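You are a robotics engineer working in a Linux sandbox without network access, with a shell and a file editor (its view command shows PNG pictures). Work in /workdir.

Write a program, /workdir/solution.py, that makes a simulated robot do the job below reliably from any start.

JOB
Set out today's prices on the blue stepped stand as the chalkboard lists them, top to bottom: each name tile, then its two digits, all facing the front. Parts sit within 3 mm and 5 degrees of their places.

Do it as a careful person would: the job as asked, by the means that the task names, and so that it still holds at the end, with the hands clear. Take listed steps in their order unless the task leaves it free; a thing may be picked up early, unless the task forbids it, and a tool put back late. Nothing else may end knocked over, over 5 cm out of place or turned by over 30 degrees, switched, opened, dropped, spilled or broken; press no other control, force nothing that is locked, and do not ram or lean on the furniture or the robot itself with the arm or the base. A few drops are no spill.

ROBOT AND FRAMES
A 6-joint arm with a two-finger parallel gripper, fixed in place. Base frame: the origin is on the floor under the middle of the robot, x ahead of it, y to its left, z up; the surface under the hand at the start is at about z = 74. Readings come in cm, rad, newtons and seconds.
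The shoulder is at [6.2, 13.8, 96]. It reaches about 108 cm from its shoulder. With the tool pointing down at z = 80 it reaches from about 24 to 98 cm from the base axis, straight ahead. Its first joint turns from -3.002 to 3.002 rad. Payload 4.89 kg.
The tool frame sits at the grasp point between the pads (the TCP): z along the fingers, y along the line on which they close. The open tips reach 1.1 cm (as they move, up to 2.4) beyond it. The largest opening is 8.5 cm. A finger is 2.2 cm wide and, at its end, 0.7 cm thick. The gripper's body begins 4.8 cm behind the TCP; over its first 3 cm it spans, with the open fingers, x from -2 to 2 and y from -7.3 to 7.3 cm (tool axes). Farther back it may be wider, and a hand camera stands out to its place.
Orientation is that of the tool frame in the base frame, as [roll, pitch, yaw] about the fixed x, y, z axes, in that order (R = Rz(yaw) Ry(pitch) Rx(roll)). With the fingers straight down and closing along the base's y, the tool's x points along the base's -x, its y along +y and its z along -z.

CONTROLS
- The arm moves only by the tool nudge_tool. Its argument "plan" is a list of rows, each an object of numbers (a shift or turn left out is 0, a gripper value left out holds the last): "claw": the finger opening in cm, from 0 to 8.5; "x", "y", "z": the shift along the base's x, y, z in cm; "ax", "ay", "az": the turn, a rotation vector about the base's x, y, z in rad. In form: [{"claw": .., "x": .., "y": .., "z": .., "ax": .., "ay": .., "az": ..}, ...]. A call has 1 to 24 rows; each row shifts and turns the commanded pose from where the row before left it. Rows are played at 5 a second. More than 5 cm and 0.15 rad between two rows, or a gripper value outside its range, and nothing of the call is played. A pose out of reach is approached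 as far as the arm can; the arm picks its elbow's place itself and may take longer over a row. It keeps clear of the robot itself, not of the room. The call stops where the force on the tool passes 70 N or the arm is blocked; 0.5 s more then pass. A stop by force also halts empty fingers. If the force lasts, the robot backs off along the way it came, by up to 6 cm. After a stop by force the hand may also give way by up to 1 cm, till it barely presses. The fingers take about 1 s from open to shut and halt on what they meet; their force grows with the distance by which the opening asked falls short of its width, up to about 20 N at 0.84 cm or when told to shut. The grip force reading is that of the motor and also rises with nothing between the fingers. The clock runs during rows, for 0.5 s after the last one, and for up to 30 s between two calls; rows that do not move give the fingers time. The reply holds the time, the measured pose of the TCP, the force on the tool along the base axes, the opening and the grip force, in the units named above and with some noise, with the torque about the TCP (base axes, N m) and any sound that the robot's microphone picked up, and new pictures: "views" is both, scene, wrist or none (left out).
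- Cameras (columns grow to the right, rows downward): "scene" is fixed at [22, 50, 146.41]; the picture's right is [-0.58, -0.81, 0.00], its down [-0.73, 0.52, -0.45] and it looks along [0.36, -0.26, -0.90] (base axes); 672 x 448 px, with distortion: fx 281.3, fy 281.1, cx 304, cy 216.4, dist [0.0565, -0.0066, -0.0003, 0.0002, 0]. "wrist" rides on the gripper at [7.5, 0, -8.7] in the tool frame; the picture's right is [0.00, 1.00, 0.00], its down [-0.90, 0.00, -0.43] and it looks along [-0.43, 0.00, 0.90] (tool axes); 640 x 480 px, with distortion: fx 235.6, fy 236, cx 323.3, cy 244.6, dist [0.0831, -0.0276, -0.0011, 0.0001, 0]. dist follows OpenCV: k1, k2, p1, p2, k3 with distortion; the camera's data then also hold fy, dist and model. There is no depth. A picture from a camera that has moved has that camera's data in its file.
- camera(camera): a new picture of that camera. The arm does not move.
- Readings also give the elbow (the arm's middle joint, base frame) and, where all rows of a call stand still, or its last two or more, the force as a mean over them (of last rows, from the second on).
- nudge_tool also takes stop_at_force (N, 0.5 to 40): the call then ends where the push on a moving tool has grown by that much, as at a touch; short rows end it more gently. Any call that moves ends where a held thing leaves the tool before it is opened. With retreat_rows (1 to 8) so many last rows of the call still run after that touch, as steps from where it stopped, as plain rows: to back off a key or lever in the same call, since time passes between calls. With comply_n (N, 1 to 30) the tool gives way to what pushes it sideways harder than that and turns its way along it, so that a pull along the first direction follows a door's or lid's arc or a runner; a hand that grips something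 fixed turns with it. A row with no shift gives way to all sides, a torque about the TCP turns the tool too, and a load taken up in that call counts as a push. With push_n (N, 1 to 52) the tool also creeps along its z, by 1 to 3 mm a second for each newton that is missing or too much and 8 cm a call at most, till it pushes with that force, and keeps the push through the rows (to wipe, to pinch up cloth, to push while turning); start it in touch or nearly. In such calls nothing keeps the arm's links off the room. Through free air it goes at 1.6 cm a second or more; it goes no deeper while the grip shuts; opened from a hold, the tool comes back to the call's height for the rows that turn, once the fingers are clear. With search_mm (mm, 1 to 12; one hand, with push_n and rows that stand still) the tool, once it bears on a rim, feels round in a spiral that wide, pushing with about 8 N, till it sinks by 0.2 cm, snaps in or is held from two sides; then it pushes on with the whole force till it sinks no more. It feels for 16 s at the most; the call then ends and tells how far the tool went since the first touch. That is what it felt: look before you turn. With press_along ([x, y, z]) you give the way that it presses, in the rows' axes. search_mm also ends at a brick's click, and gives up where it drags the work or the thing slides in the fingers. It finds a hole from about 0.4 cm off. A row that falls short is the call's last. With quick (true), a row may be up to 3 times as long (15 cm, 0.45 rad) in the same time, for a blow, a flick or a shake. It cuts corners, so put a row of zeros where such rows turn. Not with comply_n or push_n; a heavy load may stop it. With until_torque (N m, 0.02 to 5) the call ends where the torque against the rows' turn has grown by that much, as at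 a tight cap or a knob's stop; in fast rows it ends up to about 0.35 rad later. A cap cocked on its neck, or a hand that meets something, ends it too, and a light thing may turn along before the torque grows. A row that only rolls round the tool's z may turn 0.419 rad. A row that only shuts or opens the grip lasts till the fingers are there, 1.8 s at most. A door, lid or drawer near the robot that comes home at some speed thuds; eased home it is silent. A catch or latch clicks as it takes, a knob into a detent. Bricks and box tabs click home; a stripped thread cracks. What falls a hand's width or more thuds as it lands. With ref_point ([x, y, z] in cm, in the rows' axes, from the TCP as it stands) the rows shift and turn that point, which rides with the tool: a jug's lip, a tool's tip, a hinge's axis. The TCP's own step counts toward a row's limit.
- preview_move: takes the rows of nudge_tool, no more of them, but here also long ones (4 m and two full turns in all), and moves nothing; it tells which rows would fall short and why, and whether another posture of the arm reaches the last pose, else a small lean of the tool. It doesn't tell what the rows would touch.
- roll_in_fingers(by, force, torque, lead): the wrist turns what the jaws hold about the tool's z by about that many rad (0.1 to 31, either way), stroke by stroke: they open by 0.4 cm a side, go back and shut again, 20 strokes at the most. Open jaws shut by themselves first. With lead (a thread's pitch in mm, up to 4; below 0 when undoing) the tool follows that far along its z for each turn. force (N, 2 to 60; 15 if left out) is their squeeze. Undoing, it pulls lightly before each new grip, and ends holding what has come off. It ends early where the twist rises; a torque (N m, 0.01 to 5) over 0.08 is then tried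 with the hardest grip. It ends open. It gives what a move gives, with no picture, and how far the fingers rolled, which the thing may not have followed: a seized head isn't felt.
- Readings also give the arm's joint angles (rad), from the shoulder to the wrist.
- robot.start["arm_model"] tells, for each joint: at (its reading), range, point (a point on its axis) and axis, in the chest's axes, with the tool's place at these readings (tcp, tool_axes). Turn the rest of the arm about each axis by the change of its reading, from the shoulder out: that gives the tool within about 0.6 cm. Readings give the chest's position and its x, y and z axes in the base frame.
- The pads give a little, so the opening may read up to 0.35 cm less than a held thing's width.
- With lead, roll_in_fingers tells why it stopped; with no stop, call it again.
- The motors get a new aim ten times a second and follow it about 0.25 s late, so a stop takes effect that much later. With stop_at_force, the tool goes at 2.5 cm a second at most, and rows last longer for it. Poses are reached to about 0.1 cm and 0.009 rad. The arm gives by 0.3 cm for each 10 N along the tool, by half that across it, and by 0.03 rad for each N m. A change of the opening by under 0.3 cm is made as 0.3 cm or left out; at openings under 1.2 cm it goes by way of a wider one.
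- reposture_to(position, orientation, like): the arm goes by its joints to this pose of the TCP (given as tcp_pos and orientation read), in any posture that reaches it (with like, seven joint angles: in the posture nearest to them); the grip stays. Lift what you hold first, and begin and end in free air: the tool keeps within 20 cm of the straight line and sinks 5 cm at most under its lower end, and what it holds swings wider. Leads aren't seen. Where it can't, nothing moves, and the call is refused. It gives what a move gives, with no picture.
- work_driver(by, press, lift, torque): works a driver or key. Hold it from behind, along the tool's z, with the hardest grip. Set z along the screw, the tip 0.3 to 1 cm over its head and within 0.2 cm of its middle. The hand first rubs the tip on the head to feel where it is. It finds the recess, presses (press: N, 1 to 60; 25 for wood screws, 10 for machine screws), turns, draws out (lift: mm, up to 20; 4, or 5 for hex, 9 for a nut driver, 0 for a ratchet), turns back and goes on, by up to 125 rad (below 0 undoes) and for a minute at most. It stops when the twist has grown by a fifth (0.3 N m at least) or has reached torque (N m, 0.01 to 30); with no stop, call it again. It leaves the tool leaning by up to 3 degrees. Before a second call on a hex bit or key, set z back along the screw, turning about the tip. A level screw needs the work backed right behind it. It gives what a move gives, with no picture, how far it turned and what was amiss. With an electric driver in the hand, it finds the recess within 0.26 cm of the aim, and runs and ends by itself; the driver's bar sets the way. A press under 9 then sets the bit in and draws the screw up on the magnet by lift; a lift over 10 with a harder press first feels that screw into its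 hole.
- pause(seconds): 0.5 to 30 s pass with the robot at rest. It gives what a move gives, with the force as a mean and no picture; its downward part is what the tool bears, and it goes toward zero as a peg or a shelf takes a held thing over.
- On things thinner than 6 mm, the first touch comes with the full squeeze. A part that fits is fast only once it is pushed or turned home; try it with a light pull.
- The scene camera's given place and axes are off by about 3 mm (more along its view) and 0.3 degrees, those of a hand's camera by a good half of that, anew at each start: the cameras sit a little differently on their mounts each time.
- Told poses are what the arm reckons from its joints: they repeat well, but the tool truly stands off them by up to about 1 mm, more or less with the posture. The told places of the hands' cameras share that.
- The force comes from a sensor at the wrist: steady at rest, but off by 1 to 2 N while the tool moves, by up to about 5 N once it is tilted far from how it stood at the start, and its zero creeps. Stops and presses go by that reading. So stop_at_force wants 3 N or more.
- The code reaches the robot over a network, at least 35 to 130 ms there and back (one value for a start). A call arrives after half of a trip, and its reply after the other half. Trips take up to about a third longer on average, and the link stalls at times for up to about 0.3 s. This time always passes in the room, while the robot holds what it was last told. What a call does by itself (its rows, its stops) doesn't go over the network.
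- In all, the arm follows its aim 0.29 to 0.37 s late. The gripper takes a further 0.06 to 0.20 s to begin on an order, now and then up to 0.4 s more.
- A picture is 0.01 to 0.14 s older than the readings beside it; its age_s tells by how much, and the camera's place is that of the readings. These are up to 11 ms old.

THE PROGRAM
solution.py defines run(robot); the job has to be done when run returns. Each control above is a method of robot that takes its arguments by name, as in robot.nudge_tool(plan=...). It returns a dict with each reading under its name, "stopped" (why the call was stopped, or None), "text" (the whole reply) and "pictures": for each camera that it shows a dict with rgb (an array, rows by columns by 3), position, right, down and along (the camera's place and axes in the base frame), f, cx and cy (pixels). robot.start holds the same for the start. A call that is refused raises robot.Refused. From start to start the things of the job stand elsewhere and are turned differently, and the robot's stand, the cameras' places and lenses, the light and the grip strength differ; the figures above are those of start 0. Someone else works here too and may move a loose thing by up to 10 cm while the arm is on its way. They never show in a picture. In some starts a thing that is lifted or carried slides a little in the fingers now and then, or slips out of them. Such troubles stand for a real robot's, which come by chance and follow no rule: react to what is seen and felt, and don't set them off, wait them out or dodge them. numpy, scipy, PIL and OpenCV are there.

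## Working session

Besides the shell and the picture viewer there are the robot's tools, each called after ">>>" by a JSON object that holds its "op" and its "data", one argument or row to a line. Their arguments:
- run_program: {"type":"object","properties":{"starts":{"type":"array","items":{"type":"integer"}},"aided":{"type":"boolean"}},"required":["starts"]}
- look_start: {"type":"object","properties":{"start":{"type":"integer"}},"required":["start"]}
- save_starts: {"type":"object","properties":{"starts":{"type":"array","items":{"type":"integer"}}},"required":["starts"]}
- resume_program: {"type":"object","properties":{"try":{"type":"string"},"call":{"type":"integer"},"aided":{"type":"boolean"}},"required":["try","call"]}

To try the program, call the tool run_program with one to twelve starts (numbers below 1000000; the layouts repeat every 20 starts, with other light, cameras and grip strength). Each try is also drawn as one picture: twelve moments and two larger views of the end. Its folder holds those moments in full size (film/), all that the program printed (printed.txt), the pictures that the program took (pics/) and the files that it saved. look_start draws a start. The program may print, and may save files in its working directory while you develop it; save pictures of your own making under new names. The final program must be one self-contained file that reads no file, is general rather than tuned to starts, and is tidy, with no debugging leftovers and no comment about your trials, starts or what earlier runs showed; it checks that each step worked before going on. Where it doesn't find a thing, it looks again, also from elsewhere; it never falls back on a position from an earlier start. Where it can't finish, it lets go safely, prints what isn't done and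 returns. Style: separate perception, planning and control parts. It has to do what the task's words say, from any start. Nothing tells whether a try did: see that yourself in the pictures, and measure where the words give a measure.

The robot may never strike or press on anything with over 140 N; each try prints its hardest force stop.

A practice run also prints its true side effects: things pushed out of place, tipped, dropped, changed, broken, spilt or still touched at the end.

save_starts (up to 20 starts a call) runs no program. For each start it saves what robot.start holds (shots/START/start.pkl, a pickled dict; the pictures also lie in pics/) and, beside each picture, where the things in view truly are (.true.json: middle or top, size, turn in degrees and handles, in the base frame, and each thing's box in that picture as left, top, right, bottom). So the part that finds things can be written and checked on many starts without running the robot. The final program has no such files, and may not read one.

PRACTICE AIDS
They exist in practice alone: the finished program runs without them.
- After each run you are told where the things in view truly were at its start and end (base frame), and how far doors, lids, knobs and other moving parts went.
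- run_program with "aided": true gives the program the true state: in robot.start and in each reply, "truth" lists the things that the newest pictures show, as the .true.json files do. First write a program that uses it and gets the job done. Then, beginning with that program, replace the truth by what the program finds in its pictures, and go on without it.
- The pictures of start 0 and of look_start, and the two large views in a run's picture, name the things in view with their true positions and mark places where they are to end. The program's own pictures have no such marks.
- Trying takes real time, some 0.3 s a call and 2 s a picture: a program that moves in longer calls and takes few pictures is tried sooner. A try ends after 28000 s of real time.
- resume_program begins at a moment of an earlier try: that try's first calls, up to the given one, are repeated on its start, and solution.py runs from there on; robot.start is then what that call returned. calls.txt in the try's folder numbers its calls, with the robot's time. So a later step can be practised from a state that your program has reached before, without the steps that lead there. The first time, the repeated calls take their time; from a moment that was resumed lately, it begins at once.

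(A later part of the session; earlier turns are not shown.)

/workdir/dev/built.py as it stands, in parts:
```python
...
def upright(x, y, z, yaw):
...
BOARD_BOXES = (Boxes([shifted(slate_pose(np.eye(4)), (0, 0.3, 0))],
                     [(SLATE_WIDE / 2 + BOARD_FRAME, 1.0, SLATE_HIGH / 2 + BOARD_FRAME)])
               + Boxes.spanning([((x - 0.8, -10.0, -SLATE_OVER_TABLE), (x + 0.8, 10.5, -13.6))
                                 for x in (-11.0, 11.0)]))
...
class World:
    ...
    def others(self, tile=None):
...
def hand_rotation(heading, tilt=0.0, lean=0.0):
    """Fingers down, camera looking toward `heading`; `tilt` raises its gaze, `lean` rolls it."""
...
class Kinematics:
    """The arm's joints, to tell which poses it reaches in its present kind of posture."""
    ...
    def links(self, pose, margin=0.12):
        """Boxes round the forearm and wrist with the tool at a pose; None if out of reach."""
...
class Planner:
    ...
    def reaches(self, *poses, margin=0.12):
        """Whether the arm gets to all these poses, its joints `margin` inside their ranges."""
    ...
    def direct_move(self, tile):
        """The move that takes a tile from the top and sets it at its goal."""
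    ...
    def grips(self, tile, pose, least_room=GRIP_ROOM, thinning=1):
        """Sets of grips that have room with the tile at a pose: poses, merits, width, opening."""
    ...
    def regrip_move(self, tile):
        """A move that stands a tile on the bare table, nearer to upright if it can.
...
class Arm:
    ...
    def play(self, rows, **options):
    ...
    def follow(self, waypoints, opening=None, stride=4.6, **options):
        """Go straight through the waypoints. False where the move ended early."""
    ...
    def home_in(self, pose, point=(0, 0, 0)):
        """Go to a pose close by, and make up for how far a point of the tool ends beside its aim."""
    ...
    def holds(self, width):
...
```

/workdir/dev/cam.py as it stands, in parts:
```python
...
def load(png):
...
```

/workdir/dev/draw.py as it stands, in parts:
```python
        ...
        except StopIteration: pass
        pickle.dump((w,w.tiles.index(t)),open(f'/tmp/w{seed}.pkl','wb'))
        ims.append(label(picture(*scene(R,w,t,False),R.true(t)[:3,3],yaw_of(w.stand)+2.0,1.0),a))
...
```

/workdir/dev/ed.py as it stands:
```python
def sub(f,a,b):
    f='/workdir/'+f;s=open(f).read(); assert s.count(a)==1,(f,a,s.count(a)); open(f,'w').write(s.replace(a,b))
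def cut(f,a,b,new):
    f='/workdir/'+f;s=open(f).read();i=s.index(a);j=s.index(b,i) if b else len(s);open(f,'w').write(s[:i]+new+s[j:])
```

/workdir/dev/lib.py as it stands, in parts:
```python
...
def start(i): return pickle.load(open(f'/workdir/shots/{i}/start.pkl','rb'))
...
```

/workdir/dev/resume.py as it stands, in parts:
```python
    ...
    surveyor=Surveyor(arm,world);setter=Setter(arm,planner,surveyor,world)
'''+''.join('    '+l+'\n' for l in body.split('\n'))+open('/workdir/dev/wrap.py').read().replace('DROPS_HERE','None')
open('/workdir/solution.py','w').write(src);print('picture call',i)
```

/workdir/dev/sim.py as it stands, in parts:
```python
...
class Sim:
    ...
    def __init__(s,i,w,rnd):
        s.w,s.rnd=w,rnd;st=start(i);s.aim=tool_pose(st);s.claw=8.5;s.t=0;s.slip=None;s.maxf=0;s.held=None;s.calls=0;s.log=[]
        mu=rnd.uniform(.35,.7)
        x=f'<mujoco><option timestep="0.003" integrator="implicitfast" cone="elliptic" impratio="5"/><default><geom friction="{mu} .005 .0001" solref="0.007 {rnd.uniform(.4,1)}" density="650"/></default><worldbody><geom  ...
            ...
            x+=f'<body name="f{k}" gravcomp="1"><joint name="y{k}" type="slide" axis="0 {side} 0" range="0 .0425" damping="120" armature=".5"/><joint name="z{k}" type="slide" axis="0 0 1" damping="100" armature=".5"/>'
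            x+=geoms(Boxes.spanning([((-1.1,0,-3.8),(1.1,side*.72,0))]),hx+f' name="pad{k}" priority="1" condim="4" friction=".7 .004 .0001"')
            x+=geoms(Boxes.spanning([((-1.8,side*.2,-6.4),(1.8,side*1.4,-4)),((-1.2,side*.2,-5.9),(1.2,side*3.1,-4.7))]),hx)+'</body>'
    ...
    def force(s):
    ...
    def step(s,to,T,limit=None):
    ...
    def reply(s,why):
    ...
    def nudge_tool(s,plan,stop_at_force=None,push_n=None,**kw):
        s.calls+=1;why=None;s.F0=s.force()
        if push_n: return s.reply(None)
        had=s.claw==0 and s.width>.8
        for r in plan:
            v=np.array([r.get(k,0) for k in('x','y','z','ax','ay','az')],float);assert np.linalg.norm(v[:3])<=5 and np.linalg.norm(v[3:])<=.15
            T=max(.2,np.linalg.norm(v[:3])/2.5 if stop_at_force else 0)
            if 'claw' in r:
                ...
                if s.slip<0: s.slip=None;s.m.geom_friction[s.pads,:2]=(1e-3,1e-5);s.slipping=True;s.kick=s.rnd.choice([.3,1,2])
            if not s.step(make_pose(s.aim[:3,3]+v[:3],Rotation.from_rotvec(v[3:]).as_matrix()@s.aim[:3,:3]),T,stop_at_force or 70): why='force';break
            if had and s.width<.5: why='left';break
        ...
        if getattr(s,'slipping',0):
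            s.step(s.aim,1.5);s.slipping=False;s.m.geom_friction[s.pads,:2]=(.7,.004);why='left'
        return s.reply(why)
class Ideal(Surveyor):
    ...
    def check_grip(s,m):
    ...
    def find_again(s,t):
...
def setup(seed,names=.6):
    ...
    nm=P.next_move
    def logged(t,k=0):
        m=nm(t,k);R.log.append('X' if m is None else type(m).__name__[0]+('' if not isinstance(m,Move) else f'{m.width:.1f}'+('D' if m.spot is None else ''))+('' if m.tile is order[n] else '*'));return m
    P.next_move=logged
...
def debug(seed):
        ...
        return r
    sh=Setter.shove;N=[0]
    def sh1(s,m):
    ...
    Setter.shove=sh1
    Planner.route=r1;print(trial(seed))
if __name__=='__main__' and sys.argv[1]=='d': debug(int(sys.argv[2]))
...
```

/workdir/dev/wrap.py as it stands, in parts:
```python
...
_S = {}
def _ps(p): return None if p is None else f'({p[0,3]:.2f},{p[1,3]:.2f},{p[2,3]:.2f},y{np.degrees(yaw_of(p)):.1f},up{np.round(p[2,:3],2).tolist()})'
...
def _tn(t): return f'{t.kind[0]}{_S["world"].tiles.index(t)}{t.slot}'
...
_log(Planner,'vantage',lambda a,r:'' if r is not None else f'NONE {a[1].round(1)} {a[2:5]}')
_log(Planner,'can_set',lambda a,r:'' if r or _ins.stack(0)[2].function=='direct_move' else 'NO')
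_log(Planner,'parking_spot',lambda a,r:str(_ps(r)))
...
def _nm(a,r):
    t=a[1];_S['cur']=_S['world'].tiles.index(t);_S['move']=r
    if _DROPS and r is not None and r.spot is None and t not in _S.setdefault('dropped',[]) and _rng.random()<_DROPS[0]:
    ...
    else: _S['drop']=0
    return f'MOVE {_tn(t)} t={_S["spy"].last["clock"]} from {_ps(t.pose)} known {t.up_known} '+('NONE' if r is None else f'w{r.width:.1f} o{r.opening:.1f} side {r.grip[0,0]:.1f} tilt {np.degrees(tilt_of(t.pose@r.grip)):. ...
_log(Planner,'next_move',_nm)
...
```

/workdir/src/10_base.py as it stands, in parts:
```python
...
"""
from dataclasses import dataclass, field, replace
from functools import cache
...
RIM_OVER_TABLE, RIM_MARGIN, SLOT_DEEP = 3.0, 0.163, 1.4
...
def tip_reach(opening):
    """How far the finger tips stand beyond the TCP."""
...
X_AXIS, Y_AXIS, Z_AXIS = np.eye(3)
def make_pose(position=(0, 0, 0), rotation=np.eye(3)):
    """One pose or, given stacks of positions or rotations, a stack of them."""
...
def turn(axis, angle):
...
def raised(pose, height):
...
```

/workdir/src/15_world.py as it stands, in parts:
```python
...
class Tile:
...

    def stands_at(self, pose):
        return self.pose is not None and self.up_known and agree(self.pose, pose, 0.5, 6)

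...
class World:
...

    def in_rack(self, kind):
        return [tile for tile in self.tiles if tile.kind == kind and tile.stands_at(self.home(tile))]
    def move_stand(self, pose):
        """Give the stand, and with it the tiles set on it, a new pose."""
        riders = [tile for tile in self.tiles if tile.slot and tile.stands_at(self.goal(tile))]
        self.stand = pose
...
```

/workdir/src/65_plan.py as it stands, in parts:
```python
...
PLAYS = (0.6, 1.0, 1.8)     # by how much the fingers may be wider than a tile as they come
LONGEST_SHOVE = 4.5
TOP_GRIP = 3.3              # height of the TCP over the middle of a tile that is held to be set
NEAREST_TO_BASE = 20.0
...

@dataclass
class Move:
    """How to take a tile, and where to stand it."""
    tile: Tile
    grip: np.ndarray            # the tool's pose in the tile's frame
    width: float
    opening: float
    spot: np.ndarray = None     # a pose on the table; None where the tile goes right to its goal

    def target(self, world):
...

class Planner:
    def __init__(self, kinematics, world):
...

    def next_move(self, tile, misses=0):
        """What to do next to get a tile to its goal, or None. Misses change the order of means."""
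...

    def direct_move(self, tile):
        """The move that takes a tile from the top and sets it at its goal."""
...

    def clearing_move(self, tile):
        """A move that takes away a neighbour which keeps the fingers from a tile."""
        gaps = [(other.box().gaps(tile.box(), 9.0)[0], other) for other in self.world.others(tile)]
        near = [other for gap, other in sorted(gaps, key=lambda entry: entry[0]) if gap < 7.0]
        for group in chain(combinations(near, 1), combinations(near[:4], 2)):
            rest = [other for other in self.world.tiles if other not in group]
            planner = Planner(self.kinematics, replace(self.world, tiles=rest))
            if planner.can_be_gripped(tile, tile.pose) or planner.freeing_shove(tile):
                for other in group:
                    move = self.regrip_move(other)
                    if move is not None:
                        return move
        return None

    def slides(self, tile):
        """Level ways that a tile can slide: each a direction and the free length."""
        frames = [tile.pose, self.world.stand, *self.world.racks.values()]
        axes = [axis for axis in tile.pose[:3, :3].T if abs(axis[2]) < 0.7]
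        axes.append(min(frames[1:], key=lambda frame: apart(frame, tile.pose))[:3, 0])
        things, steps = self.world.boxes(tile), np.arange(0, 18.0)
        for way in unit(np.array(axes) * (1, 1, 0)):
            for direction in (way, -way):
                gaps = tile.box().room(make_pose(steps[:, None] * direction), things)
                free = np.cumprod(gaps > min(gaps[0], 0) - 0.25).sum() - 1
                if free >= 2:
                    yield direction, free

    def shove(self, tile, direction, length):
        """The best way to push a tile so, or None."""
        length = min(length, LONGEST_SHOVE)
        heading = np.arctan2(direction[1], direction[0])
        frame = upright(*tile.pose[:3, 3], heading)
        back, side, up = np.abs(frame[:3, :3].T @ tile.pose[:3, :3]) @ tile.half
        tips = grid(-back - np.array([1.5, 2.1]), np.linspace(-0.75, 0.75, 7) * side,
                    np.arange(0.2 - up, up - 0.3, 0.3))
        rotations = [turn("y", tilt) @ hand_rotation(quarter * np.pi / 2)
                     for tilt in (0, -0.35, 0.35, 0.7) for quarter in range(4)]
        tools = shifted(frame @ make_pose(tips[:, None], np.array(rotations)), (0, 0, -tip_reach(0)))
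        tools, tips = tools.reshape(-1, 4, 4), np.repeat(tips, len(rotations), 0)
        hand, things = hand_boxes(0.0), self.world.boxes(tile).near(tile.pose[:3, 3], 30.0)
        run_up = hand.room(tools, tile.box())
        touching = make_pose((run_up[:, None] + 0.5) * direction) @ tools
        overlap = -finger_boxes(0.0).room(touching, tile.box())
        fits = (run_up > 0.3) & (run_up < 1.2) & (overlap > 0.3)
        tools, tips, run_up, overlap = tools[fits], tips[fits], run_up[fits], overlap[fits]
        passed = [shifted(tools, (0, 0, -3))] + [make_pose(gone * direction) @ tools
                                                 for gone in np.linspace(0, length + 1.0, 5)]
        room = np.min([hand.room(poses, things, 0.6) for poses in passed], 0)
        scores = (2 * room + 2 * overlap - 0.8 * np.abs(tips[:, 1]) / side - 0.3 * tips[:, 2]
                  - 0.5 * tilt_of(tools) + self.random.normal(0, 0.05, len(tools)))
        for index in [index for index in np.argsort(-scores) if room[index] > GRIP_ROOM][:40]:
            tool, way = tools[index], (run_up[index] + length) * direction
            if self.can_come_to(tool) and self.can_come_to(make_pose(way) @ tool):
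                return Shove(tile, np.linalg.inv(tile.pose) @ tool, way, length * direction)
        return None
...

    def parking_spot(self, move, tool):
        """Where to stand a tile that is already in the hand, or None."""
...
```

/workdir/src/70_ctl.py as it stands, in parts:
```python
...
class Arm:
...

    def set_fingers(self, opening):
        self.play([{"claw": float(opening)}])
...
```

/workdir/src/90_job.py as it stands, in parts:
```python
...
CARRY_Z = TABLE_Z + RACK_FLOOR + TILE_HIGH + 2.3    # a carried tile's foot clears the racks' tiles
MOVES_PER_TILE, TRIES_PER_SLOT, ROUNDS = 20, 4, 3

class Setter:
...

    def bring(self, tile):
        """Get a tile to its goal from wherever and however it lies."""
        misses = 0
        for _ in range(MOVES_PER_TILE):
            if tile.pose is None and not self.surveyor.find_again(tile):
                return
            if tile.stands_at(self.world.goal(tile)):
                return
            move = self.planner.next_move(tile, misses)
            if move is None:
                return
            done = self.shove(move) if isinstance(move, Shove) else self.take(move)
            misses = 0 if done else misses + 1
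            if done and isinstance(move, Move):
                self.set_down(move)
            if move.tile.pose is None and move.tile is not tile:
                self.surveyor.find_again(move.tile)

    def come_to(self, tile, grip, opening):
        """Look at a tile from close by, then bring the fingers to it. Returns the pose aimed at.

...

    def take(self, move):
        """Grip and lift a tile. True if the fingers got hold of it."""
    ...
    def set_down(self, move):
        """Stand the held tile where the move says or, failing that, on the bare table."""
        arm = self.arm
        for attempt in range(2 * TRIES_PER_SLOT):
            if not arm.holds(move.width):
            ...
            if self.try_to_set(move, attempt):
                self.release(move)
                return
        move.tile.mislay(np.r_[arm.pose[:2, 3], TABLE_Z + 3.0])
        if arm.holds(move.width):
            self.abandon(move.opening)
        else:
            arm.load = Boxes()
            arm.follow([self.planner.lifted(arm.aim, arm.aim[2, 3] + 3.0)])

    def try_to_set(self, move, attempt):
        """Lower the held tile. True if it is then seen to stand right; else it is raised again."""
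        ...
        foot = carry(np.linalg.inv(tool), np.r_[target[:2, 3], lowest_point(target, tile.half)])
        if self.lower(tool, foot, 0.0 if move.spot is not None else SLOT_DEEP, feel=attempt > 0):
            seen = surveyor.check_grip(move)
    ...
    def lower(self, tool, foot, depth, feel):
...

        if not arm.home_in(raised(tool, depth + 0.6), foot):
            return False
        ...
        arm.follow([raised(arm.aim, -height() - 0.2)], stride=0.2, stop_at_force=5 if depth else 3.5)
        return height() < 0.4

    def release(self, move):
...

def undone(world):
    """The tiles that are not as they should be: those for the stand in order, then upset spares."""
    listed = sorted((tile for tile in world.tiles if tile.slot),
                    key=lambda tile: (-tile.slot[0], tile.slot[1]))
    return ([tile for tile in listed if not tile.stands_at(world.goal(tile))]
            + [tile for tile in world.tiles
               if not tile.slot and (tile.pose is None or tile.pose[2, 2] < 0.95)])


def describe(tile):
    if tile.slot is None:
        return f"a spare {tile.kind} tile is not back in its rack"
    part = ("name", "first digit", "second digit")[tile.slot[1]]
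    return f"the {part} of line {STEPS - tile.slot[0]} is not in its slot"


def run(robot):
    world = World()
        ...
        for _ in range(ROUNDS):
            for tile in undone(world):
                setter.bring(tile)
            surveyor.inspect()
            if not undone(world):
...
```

```bash
cd /workdir/dev && python - <<'E'
from ed import *
cut('src/65_plan.py','@dataclass\nclass Shove','class Planner','''@dataclass
class Drag:
    """How to slide a tile that cannot be gripped, with the shut fingers pressed on its top."""
    tile: Tile
    tool: np.ndarray            # the tool's pose in the tile's frame
    shift: np.ndarray


''')
sub('src/65_plan.py','LONGEST_SHOVE = 4.5\n','LONGEST_DRAG = 7.0\n')
cut('src/65_plan.py','    def next_move(','    def direct_move','''    def next_move(self, tile, setbacks):
        """The next step toward a tile's goal: the means and its move, which may be None.

        `setbacks` counts how often each means has failed. Those that keep failing come last.
        """
        means = (self.direct_move, self.regrip_move, self.freeing_drag, self.clearing_move,
                 self.any_drag)
        for plan in sorted(means, key=lambda plan: setbacks[plan] // 2):
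            move = plan(tile)
            if move is not None:
                break
        return plan, move

''')
sub('src/65_plan.py','planner.freeing_shove(tile)','planner.freeing_drag(tile)')
cut('src/65_plan.py','    def slides(','    def parking_spot','''    def slides(self, tile):
        """The level directions in which a tile can slide, each with its free length."""
        world, steps = self.world, np.arange(0, 18.0)
        if tile.box().gaps(STAND_BOXES.at(world.stand))[0] < -0.3:
            return
        nearest = min([world.stand, *world.racks.values()], key=lambda pose: apart(pose, tile.pose))
        things = world.boxes(tile)
        for heading in yaw_of(nearest) + ALL_ROUND[::6]:
            direction = turn("z", heading)[:, 0]
            gaps = tile.box().room(make_pose(steps[:, None] * direction), things)
            free = np.cumprod(gaps > min(gaps[0], 0) - 0.25).sum() - 1
            if free >= 2:
                yield direction, free

    def drag(self, tile, shift):
        """The best way to drag a tile by this much, or None."""
        axis = np.abs(tile.pose[2, :3]).argmax()
        up = np.sign(tile.pose[2, axis]) * np.eye(3)[axis]
        shares = np.linspace(-0.6, 0.6, 5)
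        offsets = grid(shares, shares, [0]) @ np.roll(np.eye(3), -1 - axis, 0) * tile.half
        lean = Rotation.from_rotvec(0.6 * np.cross(Z_AXIS, tile.pose[:3, :3] @ up)).as_matrix()
        rotations = np.array([lean @ hand_rotation(heading) for heading in ALL_ROUND[::3]])
        tips = make_pose(carry(tile.pose, offsets + up * tile.half)[:, None], rotations)
        tools = shifted(tips.reshape(-1, 4, 4), (0, 0, -tip_reach(0)))
        passed = [make_pose(share * shift) @ tools for share in (0, 0.25, 0.5, 0.75, 1)]
        things = self.world.boxes(tile).near(tile.pose[:3, 3], 30.0)
        room = np.min([hand_boxes(0.0).room(poses, things, 1.0)
                       for poses in passed + [shifted(tools, (0, 0, -3))]], 0)
        scores = (2 * room - 0.5 * np.repeat(np.linalg.norm(offsets, axis=1), len(rotations))
                  + self.random.normal(0, 0.05, len(tools)))
        for index in [index for index in np.argsort(-scores) if room[index] > 0.3][:40]:
            if self.can_come_to(tools[index]) and self.can_come_to(passed[-1][index]):
                return Drag(tile, np.linalg.inv(tile.pose) @ tools[index], shift)
        return None

    def freeing_drag(self, tile):
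        """A drag toward the nearest place where a tile can be gripped."""
        slides = list(self.slides(tile))
        for length in (2, 4, 6, 9, 13, 17):
            for direction, free in slides:
                pose = make_pose(length * direction) @ tile.pose
                if length <= free and self.can_be_gripped(tile, pose):
                    drag = self.drag(tile, min(length + 0.7, free, LONGEST_DRAG) * direction)
                    if drag is not None:
                        return drag
        return None

    def any_drag(self, tile):
        """A drag that at least makes a tile lie in another way."""
        shifts = [min(free, 4.0) * direction for direction, free in self.slides(tile)]
        shifts = shifts or [2.0 * turn("z", heading)[:, 0] for heading in ALL_ROUND[::9]]
        drags = (self.drag(tile, shift) for shift in self.random.permutation(shifts))
        return next((drag for drag in drags if drag is not None), None)

''')
cut('src/90_job.py','    def bring(','    def come_to','''    def bring(self, tile):
        """Get a tile to its goal from wherever and however it lies. True if it then stands so."""
        setbacks = Counter()
        for _ in range(MOVES_PER_TILE):
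            if tile.pose is None and not self.surveyor.find_again(tile):
                break
            if self.world.in_place(tile):
                return True
            means, move = self.planner.next_move(tile, setbacks)
            if move is None:
                break
            if isinstance(move, Drag):
                setbacks[means] += not self.drag(move)
            else:
                setbacks[means] += not (self.take(move) and self.set_down(move))
            if move.tile is not tile and move.tile.pose is None:
                self.surveyor.find_again(move.tile)
        return self.world.in_place(tile)

''')
cut('src/90_job.py','    def shove(','    def take(','''    def drag(self, drag):
        """Slide a tile along. True if it is then found to have moved."""
        arm, tile, before = self.arm, drag.tile, drag.tile.pose
        tool = self.come_to(tile, drag.tool, 0.0)
        if tool is None:
            return False
        if apart(arm.pose, tool) < 0.8:
            arm.play([{"z": 0.0}] * 2, push_n=DRAG_PRESS)
            arm.follow([make_pose(drag.shift) @ arm.aim], stride=0.4, push_n=DRAG_PRESS)
            arm.aim = arm.pose
            tile.mislay(tile.last_seen + drag.shift)
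        arm.follow([shifted(arm.aim, (0, 0, -HOVER))], stride=2.0)
        return self.surveyor.find_again(tile) and not agree(tile.pose, before, 1.0, 10)

''')
sub('src/90_job.py','''        """Stand the held tile where the move says or, failing that, on the bare table."""
        arm = self.arm
''','''        """Stand the held tile where the move says (True) or, failing that, on the bare table."""
        arm, wanted = self.arm, move.spot
''')
sub('src/90_job.py','''                self.release(move)
                return
''','''                self.release(move)
                return move.spot is wanted
''')
sub('src/90_job.py','''            arm.follow([self.planner.lifted(arm.aim, arm.aim[2, 3] + 3.0)])
''','''            arm.follow([self.planner.lifted(arm.aim, arm.aim[2, 3] + 3.0)])
        return False
''')
sub('src/90_job.py','MOVES_PER_TILE, TRIES_PER_SLOT, ROUNDS = 20, 4, 3','DRAG_PRESS = 3\nMOVES_PER_TILE, TRIES_PER_SLOT, ROUNDS = 20, 4, 3')
sub('src/90_job.py',"        return height() < 0.4\n","        return height() < (0.4 if depth else 1.5)\n")
sub('src/90_job.py',"        if not arm.home_in(raised(tool, depth + 0.6), foot):","        if not arm.home_in(raised(tool, depth + 0.6 if depth else 1.5), foot):")
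cut('src/90_job.py','''        if self.lower(tool, foot,''','''        if arm.holds(move.width):
            arm.follow([raised(arm.aim, 2.5)]''','''        if self.lower(tool, foot, SLOT_DEEP if move.spot is None else 0.0, feel=attempt > 0):
            seen = surveyor.check_grip(move)
            seated = seen and agree(arm.pose @ np.linalg.inv(move.grip), target, 0.45, 8)
            if arm.holds(move.width) and (seated or move.spot is not None):
                return True
''')
cut('src/90_job.py','def undone(','def describe','''def undone(world):
    """The tiles that are not as they should be: those for the stand in order, then spares."""
    return sorted((tile for tile in world.tiles if not world.in_place(tile)),
                  key=lambda tile: (-tile.slot[0], tile.slot[1]) if tile.slot else (1, 0))


def set_out(setter, world):
    """Bring each tile in turn. One that cannot be brought waits till the others are done."""
    failures = Counter()
    for _ in range(2 * len(world.tiles)):
        tile = min(undone(world), key=lambda tile: failures[tile], default=None)
        if tile is None or failures[tile] > 1:
            return
        failures[tile] += not setter.bring(tile)


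''')
sub('src/90_job.py','''            for tile in undone(world):
                setter.bring(tile)
''','''            set_out(setter, world)
''')
sub('src/15_world.py','    def in_rack(','''    def in_place(self, tile):
        """Whether a tile stands in its slot or, being spare, about where it stood at first."""
        return tile.stands_at(self.goal(tile), *((0.5, 6) if tile.slot else (2.5, 20)))

    def in_rack(''')
sub('src/15_world.py','''    def stands_at(self, pose):
        return self.pose is not None and self.up_known and agree(self.pose, pose, 0.5, 6)''','''    def stands_at(self, pose, distance=0.5, degrees=6):
        return self.pose is not None and self.up_known and agree(self.pose, pose, distance, degrees)''')
sub('src/15_world.py','if tile.slot and tile.stands_at(self.goal(tile))]','if tile.slot and self.in_place(tile)]')
sub('src/10_base.py','from dataclasses','from collections import Counter\nfrom dataclasses')
# sim
sub('dev/sim.py',"        if push_n: return s.reply(None)\n","        if kw.get('search_mm'): return s.reply(None)\n")
sub('dev/sim.py',"            if not s.step(make_pose(","""            if push_n:
                for _ in range(4):
                    z=s.aim[:3,2];f=-s.force()@z;s.step(make_pose(v[:3]/4+z*.05*(1.6 if f<.2 else .2*(push_n-f)))@s.aim,.05)
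                continue
            if not s.step(make_pose(""")
sub('dev/sim.py','friction=".7 .004 .0001"','friction=".9 .004 .0001"');sub('dev/sim.py','=(.7,.004)','=(.9,.004)');sub('dev/sim.py','rnd.uniform(.35,.7)','rnd.uniform(.4,.6)')
sub('dev/sim.py',"def logged(t,k=0):\n        m=nm(t,k);","def logged(t,k):\n        me,m=nm(t,k);")
sub('dev/sim.py',"else '*'));return m","else '*'));return me,m")
sub('dev/sim.py',"type(m).__name__[0]+","me.__name__[:3]+")
cut('dev/sim.py',"    sh=Setter.shove","    Planner.route=r1;","")
sub('dev/wrap.py',"    t=a[1];_S['cur']","    me,r=r;t=a[1] if r is None else r.tile\n    if isinstance(r,Drag): return f'DRAG {me.__name__} {_tn(t)} from {_ps(t.pose)} by {r.shift.round(1)}'\n    _S['cur']")
sub('dev/wrap.py',"f'MOVE {_tn(t)} t=","f'MOVE {me.__name__[:3]} {_tn(t)} t=")
sub('dev/wrap.py',"=='direct_move' else 'NO'","=='direct_move' else 'NO'")
E
cd /workdir && time OMP_NUM_THREADS=1 timeout 570 python dev/sim.py s 3 5 32 102 179 190 16 23 75
```

```text
3 name True True dir1.4D found stand [0.1, 0.8, 2.1] up[0.0, -0.83, 0.55] fre found stand [-1.6, -0.8, 0.7] up[0.0, -1.0, 0.0] fre found stand [-3.0, -1.6, 0.7] up[0.0, -1.0, 0.0] reg5.6 reg1.4 dir1.4D 90 16 7
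5 name False True dir1.4D found stand [-0.1, 1.1, 2.0] up[0.01, -0.67, 0.75] any found stand [0.2, 1.1, 2.0] up[-0.0, -0.65, 0.76] any found stand [-0.2, 1.1, 2.0] up[-0.01, -0.63, 0.78] any found stand [-0.1, 1.1, 2.0] up[0.0, -0.62, 0.79] any found stand [-0.2, 1.2, 2.0] up[0.0, -0.62, 0.78] any found stand [-0.2, 1.2, 2.0] up[0.01, -0.62, 0.79 181 23 14
32 name True True dir1.4D found stand [-1.1, -4.2, -0.7] up[0.0, -0.79, 0.62] fre found stand [-1.1, -4.3, -0.7] up[-0.0, -0.8, 0.61] fre found stand [-1.3, -4.4, -0.8] up[-0.01, -0.8, 0.6] cle1.4* cle1.4* any found stand [-1.4, -4.6, -0.8] up[-0.0, -0.82, 0.58] any found stand [-1.4, -4.6, -0.9] up[0.01, -0.82, 0.58] fre found stand [-1.5, -4.7, 316 11 32
102 name True True dir1.4D found name [7.2, -11.9, 0.7] up[-0.0, -1.0, 0.0] fre found table [-15.1, 2.5, -2.3] up[0.0, -1.0, 0.0] fre found table [-16.4, 1.5, -2.3] up[0.0, -1.0, -0.0] reg5.6 reg1.4 dir1.4D 108 11 8
179 name False True dir1.4D found name [-6.3, 2.3, 2.1] up[-0.01, -0.95, -0.3] X 14 2 10
190 name False True dir1.4D found stand [-0.0, 1.1, 2.1] up[0.01, -0.73, 0.69] any found stand [0.1, 1.0, 2.1] up[-0.0, -0.7, 0.71] any found stand [0.1, 1.0, 2.0] up[-0.01, -0.69, 0.73] any found stand [-0.2, 1.1, 2.0] up[-0.0, -0.63, 0.78] any found stand [-0.2, 1.2, 2.0] up[-0.0, -0.6, 0.8] any found stand [-0.1, 1.2, 2.0] up[0.0, -0.59, 0.8] an 244 20 12
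16 name True True dir1.4D found stand [-0.1, -1.5, 0.7] up[0.0, 1.0, -0.0] fre found stand [-1.5, -3.6, -0.5] up[-0.01, 0.67, -0.75] fre found table [-1.9, -5.4, -2.3] up[0.0, 1.0, -0.0] fre found stand [-3.6, -5.4, -2.3] up[-0.0, 1.0, 0.0] reg5.6 reg5.6 reg1.4 dir1.4D 120 8 8
23 name True True dir1.4D found name [-6.4, 9.7, 2.0] up[-0.01, -0.89, -0.46] reg5.6 reg5.6 reg1.4 dir1.4D 89 19 7
75 name True True dir1.4D found stand [-0.2, 1.1, 2.0] up[0.0, -0.6, 0.8] any found stand [0.2, 1.2, 2.0] up[0.01, -0.55, 0.83] any found stand [-0.0, 1.1, 1.9] up[-0.01, -0.51, 0.86] reg1.4 dir1.4D 73 32 3
9 drops 9 ok 6 maxf>20 [5, 75] moves [0 0 1 0 0 2 2 0 1 0 0 0 0 0 0 0 0 0 0 0 2 1]
real	0m50.977s
user	1m39.791s
sys	0m0.307s
```

```bash
cd /workdir && python dev/draw.py 5:1 179:1 190:1 && cd dev && python - <<'E'
from lib import *
for seed in (5,190,179):
    w,k=pickle.load(open(f'/tmp/w{seed}.pkl','rb'));t=w.tiles[k];P=Planner(Kinematics(start(seed%20)),w)
    print(seed,'gap',t.box().gaps(w.boxes(t)),'slides',[(d.round(2),f) for d,f in P.slides(t)])
    gaps=sorted([(o.box().gaps(t.box(),9.)[0],n) for n,o in enumerate(w.tiles) if o is not t])[:3];print(gaps)
    o=w.tiles[gaps[0][1]];Q=Planner(P.kinematics,replace(w,tiles=[x for x in w.tiles if x is not o]))
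    print([(len(g),wd,op) for g,m,wd,op in Q.grips(t,t.pose)],[(len(g),wd,op) for g,m,wd,op in Q.grips(t,t.pose,.3,7)],Q.can_be_gripped(t,t.pose),Q.direct_move(t) is not None,P.regrip_move(o) is not None)
    tool=make_pose(t.pose[:3,3]+(0,0,3),hand_rotation(.5));print(t.pose[:3,3],P.reaches(tool),P.kinematics.links(tool).gaps(w.boxes()) if P.kinematics.links(tool) else None,hand_boxes(0).room(tool,BOARD_BOXES.at(w.board)))
E
```

```text
5 gap [-0.548] slides []
[(np.float64(4.63192323953214), 2), (np.float64(4.6715226234899365), 6), (np.float64(6.099595280137493), 15)]
[] [] False False True
[ 56.464 -15.114  79.034] True [3. 3. 3. 3.] [3.]
190 gap [-0.365] slides []
[(np.float64(9.0), 0), (np.float64(9.0), 1), (np.float64(9.0), 2)]
[] [] False False True
[49.16  37.536 79.128] True [3. 3. 3. 3.] [3.]
179 gap [-0.054] slides [(array([-0.47,  0.88,  0.  ]), np.int64(17)), (array([ 0.47, -0.88, -0.  ]), np.int64(17))]
[(np.float64(1.0665314353493258), 2), (np.float64(5.7233682645381725), 0), (np.float64(5.787854336020758), 3)]
[] [] False False True
[38.349 82.255 76.12 ] True [3. 3. 3. 3.] [3.]
```

```bash
cd /workdir/dev && python - <<'E'
from lib import *
seed=179
w,k=pickle.load(open(f'/tmp/w{seed}.pkl','rb'));t=w.tiles[k];P=Planner(Kinematics(start(seed%20)),w)
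print(t.pose.round(2))
for d,f in P.slides(t):
    print(d,[P.can_be_gripped(t,make_pose(l*d)@t.pose) for l in (2,4,6,9,13,17)],[sum(len(g[0]) for g in P.grips(t,make_pose(l*d)@t.pose,.3,7)) for l in (2,4,6,9,13,17)],P.drag(t,4*d))
for h in range(0,360,45):
  for tl in (0,):
    tool=make_pose(t.pose[:3,3]+(0,0,3),hand_rotation(np.radians(h),tl));l=P.kinematics.links(shifted(tool,(0,0,-6)));print(h,P.reaches(tool),P.can_come_to(tool),None if l is None else l.gaps(w.boxes()))
print(w.board[:3,3],w.racks['name'][:3,3])
E
```

```text
[[ 0.47 -0.27  0.84 38.35]
 [-0.88 -0.14  0.45 82.26]
 [-0.01 -0.95 -0.3  76.12]
 [ 0.    0.    0.    1.  ]]
[-0.469  0.883  0.   ] [False, False, False, False, False, False] [0, 35, 126, 269, 434, 461] None
[ 0.469 -0.883 -0.   ] [False, False, False, False, False, True] [0, 0, 0, 0, 0, 5] None
0 True True [3. 3. 3. 3.]
45 True True [3. 3. 3. 3.]
90 True True [3. 3. 3. 3.]
135 True True [3. 3. 3. 3.]
180 True True [3. 3. 3. 3.]
225 True True [3. 3. 3. 3.]
270 True True [3. 3. 3. 3.]
315 True True [3. 3. 3. 3.]
[93.455 49.386 89.85 ] [39.25 75.6  74.  ]
```

```bash
cd /workdir/dev && python - <<'E'
from ed import *
cut('src/65_plan.py','@dataclass\nclass Drag','class Planner','''@dataclass
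class Nudge:
    """How to shift a tile that cannot be gripped, with the shut fingers."""
    tile: Tile
    tool: np.ndarray            # the tool's pose in the tile's frame
    shift: np.ndarray
    pressed: bool               # the fingers drag it by its top, else they push at its side


''')
cut('src/65_plan.py','    def drag(','    def freeing_drag','''    def best_nudge(self, tile, tools, merits, shift, pressed):
        """The nudge by the best of these tool poses that has room all the way, or None."""
        passed = [make_pose(share * shift) @ tools for share in (0, 0.25, 0.5, 0.75, 1)]
        things = self.world.boxes(tile).near(tile.pose[:3, 3], 30.0)
        room = np.min([hand_boxes(0.0).room(poses, things, 1.0)
                       for poses in passed + [shifted(tools, (0, 0, -3))]], 0)
        scores = merits + 2 * room + self.random.normal(0, 0.1, len(tools))
        for index in [index for index in np.argsort(-scores) if room[index] > GRIP_ROOM][:60]:
            if self.can_come_to(tools[index]) and self.can_come_to(passed[-1][index]):
                return Nudge(tile, np.linalg.inv(tile.pose) @ tools[index], shift, pressed)
        return None

    def drag(self, tile, shift):
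        """The best way to drag a tile by its top so far along the level, or None."""
        axis = np.abs(tile.pose[2, :3]).argmax()
        up = np.sign(tile.pose[2, axis]) * np.eye(3)[axis]
        normal = tile.pose[:3, :3] @ up
        shares = np.linspace(-0.6, 0.6, 5)
        offsets = grid(shares, shares, [0]) @ np.roll(np.eye(3), -1 - axis, 0) * tile.half
        rotations = np.array([Rotation.from_rotvec(lean * np.cross(Z_AXIS, normal)).as_matrix()
                              @ hand_rotation(heading)
                              for lean in (0, 0.7) for heading in ALL_ROUND[::3]])
        tips = make_pose(carry(tile.pose, offsets + up * tile.half)[:, None], rotations)
        merits = -0.5 * np.linalg.norm(offsets, axis=1)[:, None] - rotations[:, :, 2] @ normal
        tools = shifted(tips.reshape(-1, 4, 4), (0, 0, -tip_reach(0)))
        return self.best_nudge(tile, tools, merits.ravel(), shift - (shift @ normal) * normal, True)

    def righting_push(self, tile):
        """A level push behind the top of a tile that leans steeply, to stand it up; or None."""
        normal = tile.pose[:3, 1] * np.sign(tile.pose[2, 1])
        if not 0.2 < normal[2] < 0.9:
            return None
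        frame = upright(*tile.pose[:3, 3], np.arctan2(normal[1], normal[0]))
        back, side, up = np.abs(frame[:3, :3].T @ tile.pose[:3, :3]) @ tile.half
        tips = grid(-back - np.array([1.2, 1.6, 2.0]), np.linspace(-0.7, 0.7, 7) * side,
                    up - np.arange(0.9, 2.5, 0.3))
        rotations = np.array([turn("y", tilt) @ hand_rotation(quarter * np.pi / 2)
                              for tilt in (0, 0.3) for quarter in range(4)])
        tools = (frame @ make_pose(tips[:, None], rotations)).reshape(-1, 4, 4)
        tools, tips = shifted(tools, (0, 0, -tip_reach(0))), np.repeat(tips, len(rotations), 0)
        run_up = hand_boxes(0.0).room(tools, tile.box())
        merits = -np.abs(tips[:, 1]) / side - tips[:, 2] - run_up
        shift = (0.7 + back * min(normal[2] + 0.25, 1)) * frame[:3, 0]
        return self.best_nudge(tile, tools[run_up > 0.25], merits[run_up > 0.25], shift, False)

''')
sub('src/65_plan.py','''        means = (self.direct_move, self.regrip_move, self.freeing_drag, self.clearing_move,
                 self.any_drag)''','''        means = (self.direct_move, self.regrip_move, self.freeing_drag, self.righting_push,
                 self.clearing_move, self.any_drag)''')
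sub('src/65_plan.py','''            if planner.can_be_gripped(tile, tile.pose) or planner.freeing_drag(tile):''','''            if (planner.can_be_gripped(tile, tile.pose) or planner.righting_push(tile)
                    or planner.freeing_drag(tile)):''')
sub('src/65_plan.py','LONGEST_DRAG = 7.0\n','LONGEST_DRAG = 6.0\n')
cut('src/90_job.py','    def drag(','    def take(','''    def nudge(self, nudge):
        """Drag or push a tile. True if it is then found to have moved."""
        arm, tile, before = self.arm, nudge.tile, nudge.tile.pose
        tool = self.come_to(tile, nudge.tool, 0.0)
        if tool is None:
            return False
        if apart(arm.pose, tool) < 0.8:
            if nudge.pressed:
                arm.drag(nudge.shift)
            else:
                arm.follow([make_pose(nudge.shift) @ arm.aim], stride=0.2, stop_at_force=6)
            tile.mislay(tile.last_seen + 0.7 * nudge.shift)
        arm.follow([shifted(arm.aim, (0, 0, -HOVER))], stride=2.0)
        return self.surveyor.find_again(tile) and not agree(tile.pose, before, 0.7, 8)

''')
sub('src/90_job.py','''            if isinstance(move, Drag):
                setbacks[means] += not self.drag(move)''','''            if isinstance(move, Nudge):
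                setbacks[means] += not self.nudge(move)''')
sub('src/90_job.py','DRAG_PRESS = 3\n','')
sub('src/70_ctl.py','    def set_fingers(','''    def drag(self, shift):
        """Press lightly along the fingers, and keep on pressing while the tool shifts."""
        self.play([{"z": 0.0}] * 2, push_n=3.5)
        self.aim = self.pose
        self.follow([make_pose(shift) @ self.aim], stride=0.26, push_n=3.5)
        self.aim = self.pose

    def set_fingers(''')
sub('dev/wrap.py',"isinstance(r,Drag)","isinstance(r,Nudge)")
E
cd /workdir && time OMP_NUM_THREADS=1 timeout 570 python dev/sim.py s 3 5 32 102 179 190 16 23 75 | sed 's/found //g'
```

```text
3 name True True dir1.4D stand [0.1, 0.8, 2.1] up[0.0, -0.83, 0.55] fre stand [-2.1, -0.8, 0.7] up[0.0, -1.0, 0.0] fre stand [-3.6, -0.8, 0.7] up[0.0, -1.0, 0.0] reg5.6 reg5.6 reg1.4 dir1.4D 118 12 8
5 name False True dir1.4D stand [-0.1, 1.1, 2.0] up[0.01, -0.67, 0.75] rig stand [-0.1, 1.1, 2.0] up[-0.0, -0.66, 0.75] rig stand [-0.1, 1.1, 2.0] up[-0.01, -0.63, 0.77] cle1.4* cle1.4* cle1.4* cle1.4* cle1.4* cle1.4* cle1.4* cle1.4* cle1.4* cle1.4* cle1.4* cle1.4* cle1.4* cle1.4* cle1.4* cle1.4* cle1.4* dir1.4D* dir1.4D* 302 7 38
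32 name True True dir1.4D stand [-1.1, -4.2, -0.7] up[0.0, -0.79, 0.62] fre name [17.6, -9.3, 0.7] up[-0.0, -1.0, -0.0] reg5.6 reg5.6 reg1.4 dir1.4D 110 10 8
102 name True True dir1.4D name [7.2, -11.9, 0.7] up[-0.0, -1.0, 0.0] fre table [-15.5, 2.3, -2.3] up[0.0, -1.0, 0.0] fre table [-16.7, 1.4, -2.3] up[0.0, -1.0, -0.0] reg5.6 reg1.4 dir1.4D 103 26 7
179 name True True dir1.4D name [-6.3, 2.3, 2.1] up[-0.01, -0.95, -0.3] fre name [-1.1, 2.5, 2.1] up[0.0, -0.95, -0.3] cle1.4* fre name [-5.6, 2.5, 2.1] up[-0.0, -0.96, -0.29] fre name [-0.8, 2.5, 2.1] up[0.0, -0.98, -0.22] fre name [-5.3, 2.5, 2.1] up[0.0, -0.96, -0.28] fre name [-0.1, 2.4, 2.1] up[0.0, -0.96,  259 9 28
190 name True True dir1.4D stand [-0.0, 1.1, 2.1] up[0.01, -0.73, 0.69] rig stand [0.0, 1.1, 2.0] up[-0.0, -0.67, 0.74] rig stand [0.1, 1.1, 2.0] up[-0.01, -0.63, 0.78] any stand [-0.2, 1.1, 2.0] up[-0.0, -0.61, 0.79] any stand [-0.1, 1.1, 2.0] up[-0.0, -0.61, 0.79] rig stand [-0.1, 1.2, 2.0] up[0.0, -0.6, 0.8]  172 16 11
16 name True True dir1.4D stand [-0.1, -1.5, 0.7] up[0.0, 1.0, -0.0] fre stand [-2.2, -3.6, -0.5] up[-0.01, 0.67, -0.74] fre table [-2.6, -5.4, -2.3] up[0.0, 1.0, -0.0] fre table [-5.2, -5.4, -2.3] up[-0.0, 1.0, 0.0] reg5.6 reg1.4 dir1.4D 110 10 8
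23 name True True dir1.4D name [-6.4, 9.7, 2.0] up[-0.01, -0.89, -0.46] reg5.6 reg5.6 reg1.4 dir1.4D 89 19 7
75 name True True dir1.4D stand [-0.2, 1.1, 2.0] up[0.0, -0.6, 0.8] rig stand [-0.2, 1.2, 2.0] up[0.01, -0.55, 0.84] rig stand [0.0, -0.1, 1.4] up[-0.0, 0.0, 1.0] dir1.4D 48 32 2
9 drops 9 ok 8 maxf>20 [102, 75] moves [0 0 0 0 1 1 2 2 0 0 0 0 1 0 0 0 1 0 0 0 0 0 1]
real	0m59.800s
user	1m57.653s
sys	0m0.252s
```

```bash
cd /workdir/dev && python - <<'E'
from ed import *
sub('src/65_plan.py','''        """A level push behind the top of a tile that leans steeply, to stand it up; or None."""''','''        """A push behind the top of a tile that leans steeply, to stand it up; or None."""''')
sub('src/65_plan.py','''        shift = (0.7 + back * min(normal[2] + 0.25, 1)) * frame[:3, 0]
''','''        lean = np.arcsin(normal[2])
        length = np.hypot(back, up) * 1.7
        shift = frame[:3, :3] @ (0.4 + length * np.sin(lean), 0, length * (1 - np.cos(lean)))
''')
cut('src/65_plan.py','    def clearing_move(','    def slides(','''    def clearing_move(self, tile):
        """A move that takes away a neighbour which keeps the fingers from a tile."""
        gaps = [(other.box().gaps(tile.box(), 9.0)[0], other) for other in self.world.others(tile)]
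        near = [other for gap, other in sorted(gaps, key=lambda entry: entry[0]) if gap < 6.0]
        barred = [means for means in (Planner.regrip_move, Planner.righting_push,
                                      Planner.freeing_drag) if near and means(self, tile) is None]
        for group in chain(combinations(near, 1), combinations(near[:3], 2)):
            rest = [other for other in self.world.tiles if other not in group]
            planner = Planner(self.kinematics, replace(self.world, tiles=rest))
            if any(means(planner, tile) for means in barred):
                moves = (self.regrip_move(other) for other in group)
                return next((move for move in moves if move is not None), None)
        return None

''')
E
cd /workdir && time OMP_NUM_THREADS=1 timeout 570 python dev/sim.py s 5 190 75 | sed 's/found //g'; (OMP_NUM_THREADS=1 python dev/sim.py 200 600 > /tmp/sim1.txt 2>&1 &)
```

```text
5 name True True dir1.4D stand [-0.1, 1.1, 2.0] up[0.01, -0.67, 0.75] rig stand [-0.1, 1.1, 2.0] up[-0.0, -0.66, 0.75] rig stand [-0.1, 1.1, 2.0] up[-0.01, -0.63, 0.78] any stand [-0.2, 1.1, 2.0] up[0.0, -0.65, 0.76] any stand [-0.2, 0.3, 1.9] up[0.0, -0.88, 0.48] reg5.6 reg5.6 reg1.4 dir1.4D 126 8 10
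190 name True True dir1.4D stand [-0.0, 1.1, 2.1] up[0.01, -0.73, 0.69] rig stand [0.0, 1.1, 2.0] up[-0.0, -0.67, 0.74] rig stand [0.1, 1.1, 2.0] up[-0.01, -0.63, 0.77] any stand [-0.2, 1.1, 2.0] up[-0.0, -0.62, 0.78] any stand [-0.1, 1.1, 2.0] up[-0.0, -0.62, 0.78] rig stand [-0.1, 1.2, 2.0] up[0.0, -0.6, 0.8]  170 13 11
75 name True True dir1.4D stand [-0.2, 1.1, 2.0] up[0.0, -0.6, 0.8] rig stand [-0.1, 1.2, 2.0] up[0.01, -0.58, 0.81] rig stand [-0.1, 1.2, 2.0] up[-0.01, -0.54, 0.84] reg1.4 dir1.4D 66 32 3
3 drops 3 ok 3 maxf>20 [75] moves [0 0 0 0 0 1 0 0 0 1 0 0 0 1]
real	0m13.423s
user	0m24.164s
sys	0m0.161s
```

```bash
cd /workdir && cat src/50_reading.py src/45_racks.py
```

```text
# =============================================================================================
# Perception: reading the board and the tiles
# =============================================================================================

INK_CELL = 0.1
HALF_TURNS = [make_pose(rotation=np.diag(signs)) for signs in
              ((1, 1, 1), (-1, 1, -1), (-1, -1, 1), (1, -1, -1))]


def face_picture(views, pose, half, solid):
    """The front of a thing, put together from the views that show it best, and where it shows."""
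    xs, zs = (np.arange(INK_CELL / 2 - size, size, INK_CELL) for size in (half[0], half[2]))
    points = plane_points(pose, xs, -zs, -half[1])
    total, weights = np.zeros(points.shape), np.zeros(points.shape[:2])
    for view in views:
        way = view.eye - pose[:3, 3]
        sharpness = -unit(way) @ pose[:3, 1] * view.focal[0] / np.linalg.norm(way)
        if sharpness > 2.0:
            shown = view.sees(points) & view.in_sight(points.reshape(-1, 3), solid).reshape(weights.shape)
            total += view.sample(points) * (shown * sharpness ** 4)[..., None]
            weights += shown * sharpness ** 4
    return (total / np.maximum(weights, 1e-6)[..., None]).astype(np.float32), weights > 0


def tile_ink(views, tile, pose, world):
    """The ink on the side of a tile that this pose calls its front; NaN where it is unseen."""
    picture, shown = face_picture(views, pose, tile.half, world.boxes(tile).grown(0.05))
    shown[:3], shown[-3:], shown[:, :3], shown[:, -3:] = False, False, False, False
    if shown.mean() < 0.3:
        return np.full(shown.shape, np.nan)
    light = np.sqrt(cv2.cvtColor(picture, cv2.COLOR_RGB2GRAY))
    inked = np.where(shown, light if tile.kind == "name" else -light, np.inf)
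    kernel = np.ones((45, 3) if tile.kind == "name" else (13, 13))
    ink = np.where(shown, inked, 0) - np.where(shown, cv2.morphologyEx(inked, cv2.MORPH_OPEN, kernel), 0)
    return np.where(shown, ramp(ink / max(np.percentile(ink[shown], 95), 3.0), 0.2, 0.8), np.nan)


def ink_likeness(first, second):
    """From 0 to 1, how alike two ink pictures are where both are seen, give or take a shift."""
    def likeness(shift):
        moved = np.roll(second, shift, (0, 1))
        both = ~np.isnan(first + moved)
        a, b = (cv2.GaussianBlur(np.where(both, ink, 0), (0, 0), 1.2) for ink in (first, moved))
        return float((a * b).sum() / np.sqrt(((a * a).sum() + 8) * ((b * b).sum() + 8)))

    return max(likeness(shift) for shift in product(range(-2, 3), repeat=2))


def shows_print(views, tile, world):
    """Whether a tile's own print, and no other, is seen where its pose has it."""
    ink = tile_ink(views, tile, tile.pose, world)
    best = max(ink_likeness(ink, other.print) for other in world.tiles if other.kind == tile.kind)
    return ink_likeness(ink, tile.print) > max(0.7, best - 0.04)


def orient_tile(views, tile, pose, world):
    """The half turn of a pose that puts the print in its place, and whether the print showed it.

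    Without a print to see, the front is taken to be the side that shows least.
    """
    poses = [pose @ half_turn for half_turn in HALF_TURNS]
    inks = [tile_ink(views, tile, option, world) for option in poses]
    likeness = np.array([ink_likeness(ink, tile.print) for ink in inks])
    second, best = np.argsort(likeness)[-2:]
    if likeness[best] > 0.55:
        return poses[best], likeness[best] - likeness[second] > 0.1
    hidden = [np.isnan(ink).mean() + 0.01 * option[2, 2] for ink, option in zip(inks, poses)]
    return poses[np.argmax(hidden)], False


def runs_of(flags):
    steps = np.diff(np.r_[0, flags, 0].astype(int))
    return list(zip(np.flatnonzero(steps == 1), np.flatnonzero(steps == -1)))


def lettering(ink):
    """The tallest line of an ink picture, cut close, or None."""
    ink = np.nan_to_num(ink)
    lines = runs_of((ink > 0.5).any(1))
    top, bottom = max(lines, key=lambda line: line[1] - line[0], default=(0, 0))
    if bottom - top < 1.5 / INK_CELL:
        return None
    columns = np.flatnonzero((ink[top:bottom] > 0.5).any(0))
    return ink[top:bottom, columns[0]:columns[-1] + 1]


def read_board(views, world):
    """The lettering of each line's name and two digits, top to bottom, or None."""
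    half = np.array([SLATE_WIDE / 2 - 1, 0, SLATE_HIGH / 2 - 0.7])
    solid = STAND_BOXES.at(world.stand).grown(0.3)
    picture, shown = face_picture(views, slate_pose(world.board), half, solid)
    grey = picture.min(2)
    chalk = np.where(shown, grey - np.median(grey[shown]), 0) if shown.mean() > 0.9 else 0 * grey
    ink = ramp(chalk / max(np.percentile(chalk, 96), 20), 0.25, 0.75)
    split = int(0.68 * ink.shape[1])
    lines = [line for line in runs_of((ink[:, split:] > 0.5).any(1))
             if line[1] - line[0] > 2.0 / INK_CELL][-STEPS:]
    entries = []
    for top, bottom in lines:
        name, price = (lettering(part) for part in np.hsplit(ink[top - 3:bottom + 3], [split]))
        if name is None or price is None:
            return None
        third = price.shape[1] // 3
        gap = third + int(price.sum(0)[third:-third].argmin())
        entries.append([name, lettering(price[:, :gap]), lettering(price[:, gap:])])
    complete = len(entries) == STEPS and all(part is not None for line in entries for part in line)
    return entries if complete else None


def lettering_difference(first, second, kind):
    """How far two letterings differ, from 0 up; their columns may stretch to meet."""
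    wide = 96 if kind == "name" else 20
    a, b = (cv2.GaussianBlur(cv2.resize(ink.astype(np.float32), (wide, 24)), (0, 0), 1.2,
                             borderType=cv2.BORDER_CONSTANT).T for ink in (first, second))
    a, b = ((ink - ink.mean()) / (ink.std() + 1e-3) for ink in (a, b))
    costs = ((a[:, None] - b[None]) ** 2).mean(2)
    totals = np.full((wide + 1, wide + 1), np.inf)
    totals[0, 0] = 0
    band = wide // 10
    for i in range(wide):
        for j in range(max(0, i - band), min(wide, i + band + 1)):
            totals[i + 1, j + 1] = costs[i, j] + min(totals[i, j] + costs[i, j],
                                                     totals[i, j + 1] + 0.3, totals[i + 1, j] + 0.3)
    return float(totals[-1, -1] / (2 * wide))


def match_tiles(entries, tiles):
    """Which tile shows what each slot needs, as {(step, column): tile}; None where in doubt."""
    chosen = {}
    for kind in TILE_LENGTH:
        slots = [(step, column) for step, column in ALL_SLOTS if SLOTS[column][0] == kind]
        legible = [tile for tile in tiles if tile.kind == kind and lettering(tile.print) is not None]
        if len(legible) < len(slots):
            return None
        costs = np.array([[lettering_difference(entries[STEPS - 1 - step][column],
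                                                lettering(tile.print), kind) for tile in legible]
                          for step, column in slots])
        rows, columns = linear_sum_assignment(costs)
        if (costs[rows, columns] > np.minimum(costs.min(1) + 0.25, 0.6)).any():
            return None
        chosen.update({slots[row]: legible[column] for row, column in zip(rows, columns)})
    return chosen


# =============================================================================================
# Perception: the racks
# =============================================================================================

def rack_places(kind):
    return grid(RACK_PLACES[kind], GROOVES, [RACK_FLOOR + TILE_HIGH / 2])


def rack_layer(image, kind):
    """High on tiles of this kind, lower on the dark rack, 0 elsewhere."""
    hue, saturation, value = np.moveaxis(cv2.cvtColor(
        cv2.GaussianBlur(image, (0, 0), 0.7) / 255, cv2.COLOR_RGB2HSV), -1, 0)
    yellow, blue, warm = (ramp(np.abs(hue - middle), wide + 6, wide)
                          for middle, wide in ((52, 11), (222, 22), (32, 20)))
    vivid = ramp(saturation - 0.28 * warm, 0.35, 0.5) * ramp(value, 0.12, 0.25) * (1 - blue)
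    dark = ramp(value / np.median(value), 0.65, 0.4) * ramp(np.abs(hue - 22), 40, 25)
    return np.maximum(vivid * (yellow if kind == "digit" else 1 - yellow), 0.35 * dark)


def find_rack(views, kind, places, middle, reach, yaw, swing):
    """A rough pose of the rack with tiles of this kind at these places, or None."""
    half = tile_size(kind) / 2
    body = grid(np.linspace(-0.8, 0.8, int(half[0]) + 1) * half[0], [0], [0.5, half[2] - 0.1])
    long, deep = RACK_LONG / 2 + 2.5, RACK_DEEP / 2 + 2.5
    beside = np.vstack([grid([-long, long], GROOVES, [0]),
                        grid(np.linspace(-long, long, 6), [-deep, deep], [0])])
    template = [((places[:, None] + body).reshape(-1, 3), 1.0), (beside, -0.7),
                (grid(np.linspace(-11, 11, 6), [-3.5, 3.5], [RACK_FLOOR]), 0.25),
                (np.vstack([places + (0, side * 2, half[2]) for side in (-1, 1)]), -0.3)]
    layers = [rack_layer(view.image, kind) for view in views]
    _, pose = search_pose(views, layers, template, TABLE_Z, middle, reach,
                          yaw + np.arange(-swing, swing, 0.08), 0.7)
    score, pose = search_pose(views, layers, template, TABLE_Z, pose[:2, 3], 2.5,
                              yaw_of(pose) + np.radians(np.arange(-6, 6.1)), 0.15)
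    return pose if score > 0.4 else None


def fit_rack(views, kind, pose, places):
    """Fit the rack by the edges of the tiles that stand at these places in it."""
    half = tile_size(kind) / 2
    tiles = Boxes(make_pose(places), np.tile(half - 0.05, (len(places), 1)))

    def marks_for(view, now):
        solid = (tiles + RACK_BOXES.grown(-0.05)).at(now)
        return np.vstack([carry_marks(place, tile_marks(view, now @ place, half, solid))
                          for place in tiles.poses])

    def fit_from(start):
        return fit_pose(views, start, marks_for, colour_change, 4.0, (5, 3, 2), (0.5, 0.5, 0, 0, 0, 0.04))

    fits = [fit_from(shifted(pose, offset)) for offset in grid([-0.3, 0.3], [-0.6, 0, 0.6], [0])]
    return fit_from(max(fits, key=lambda fit: fit.matched).pose)
```

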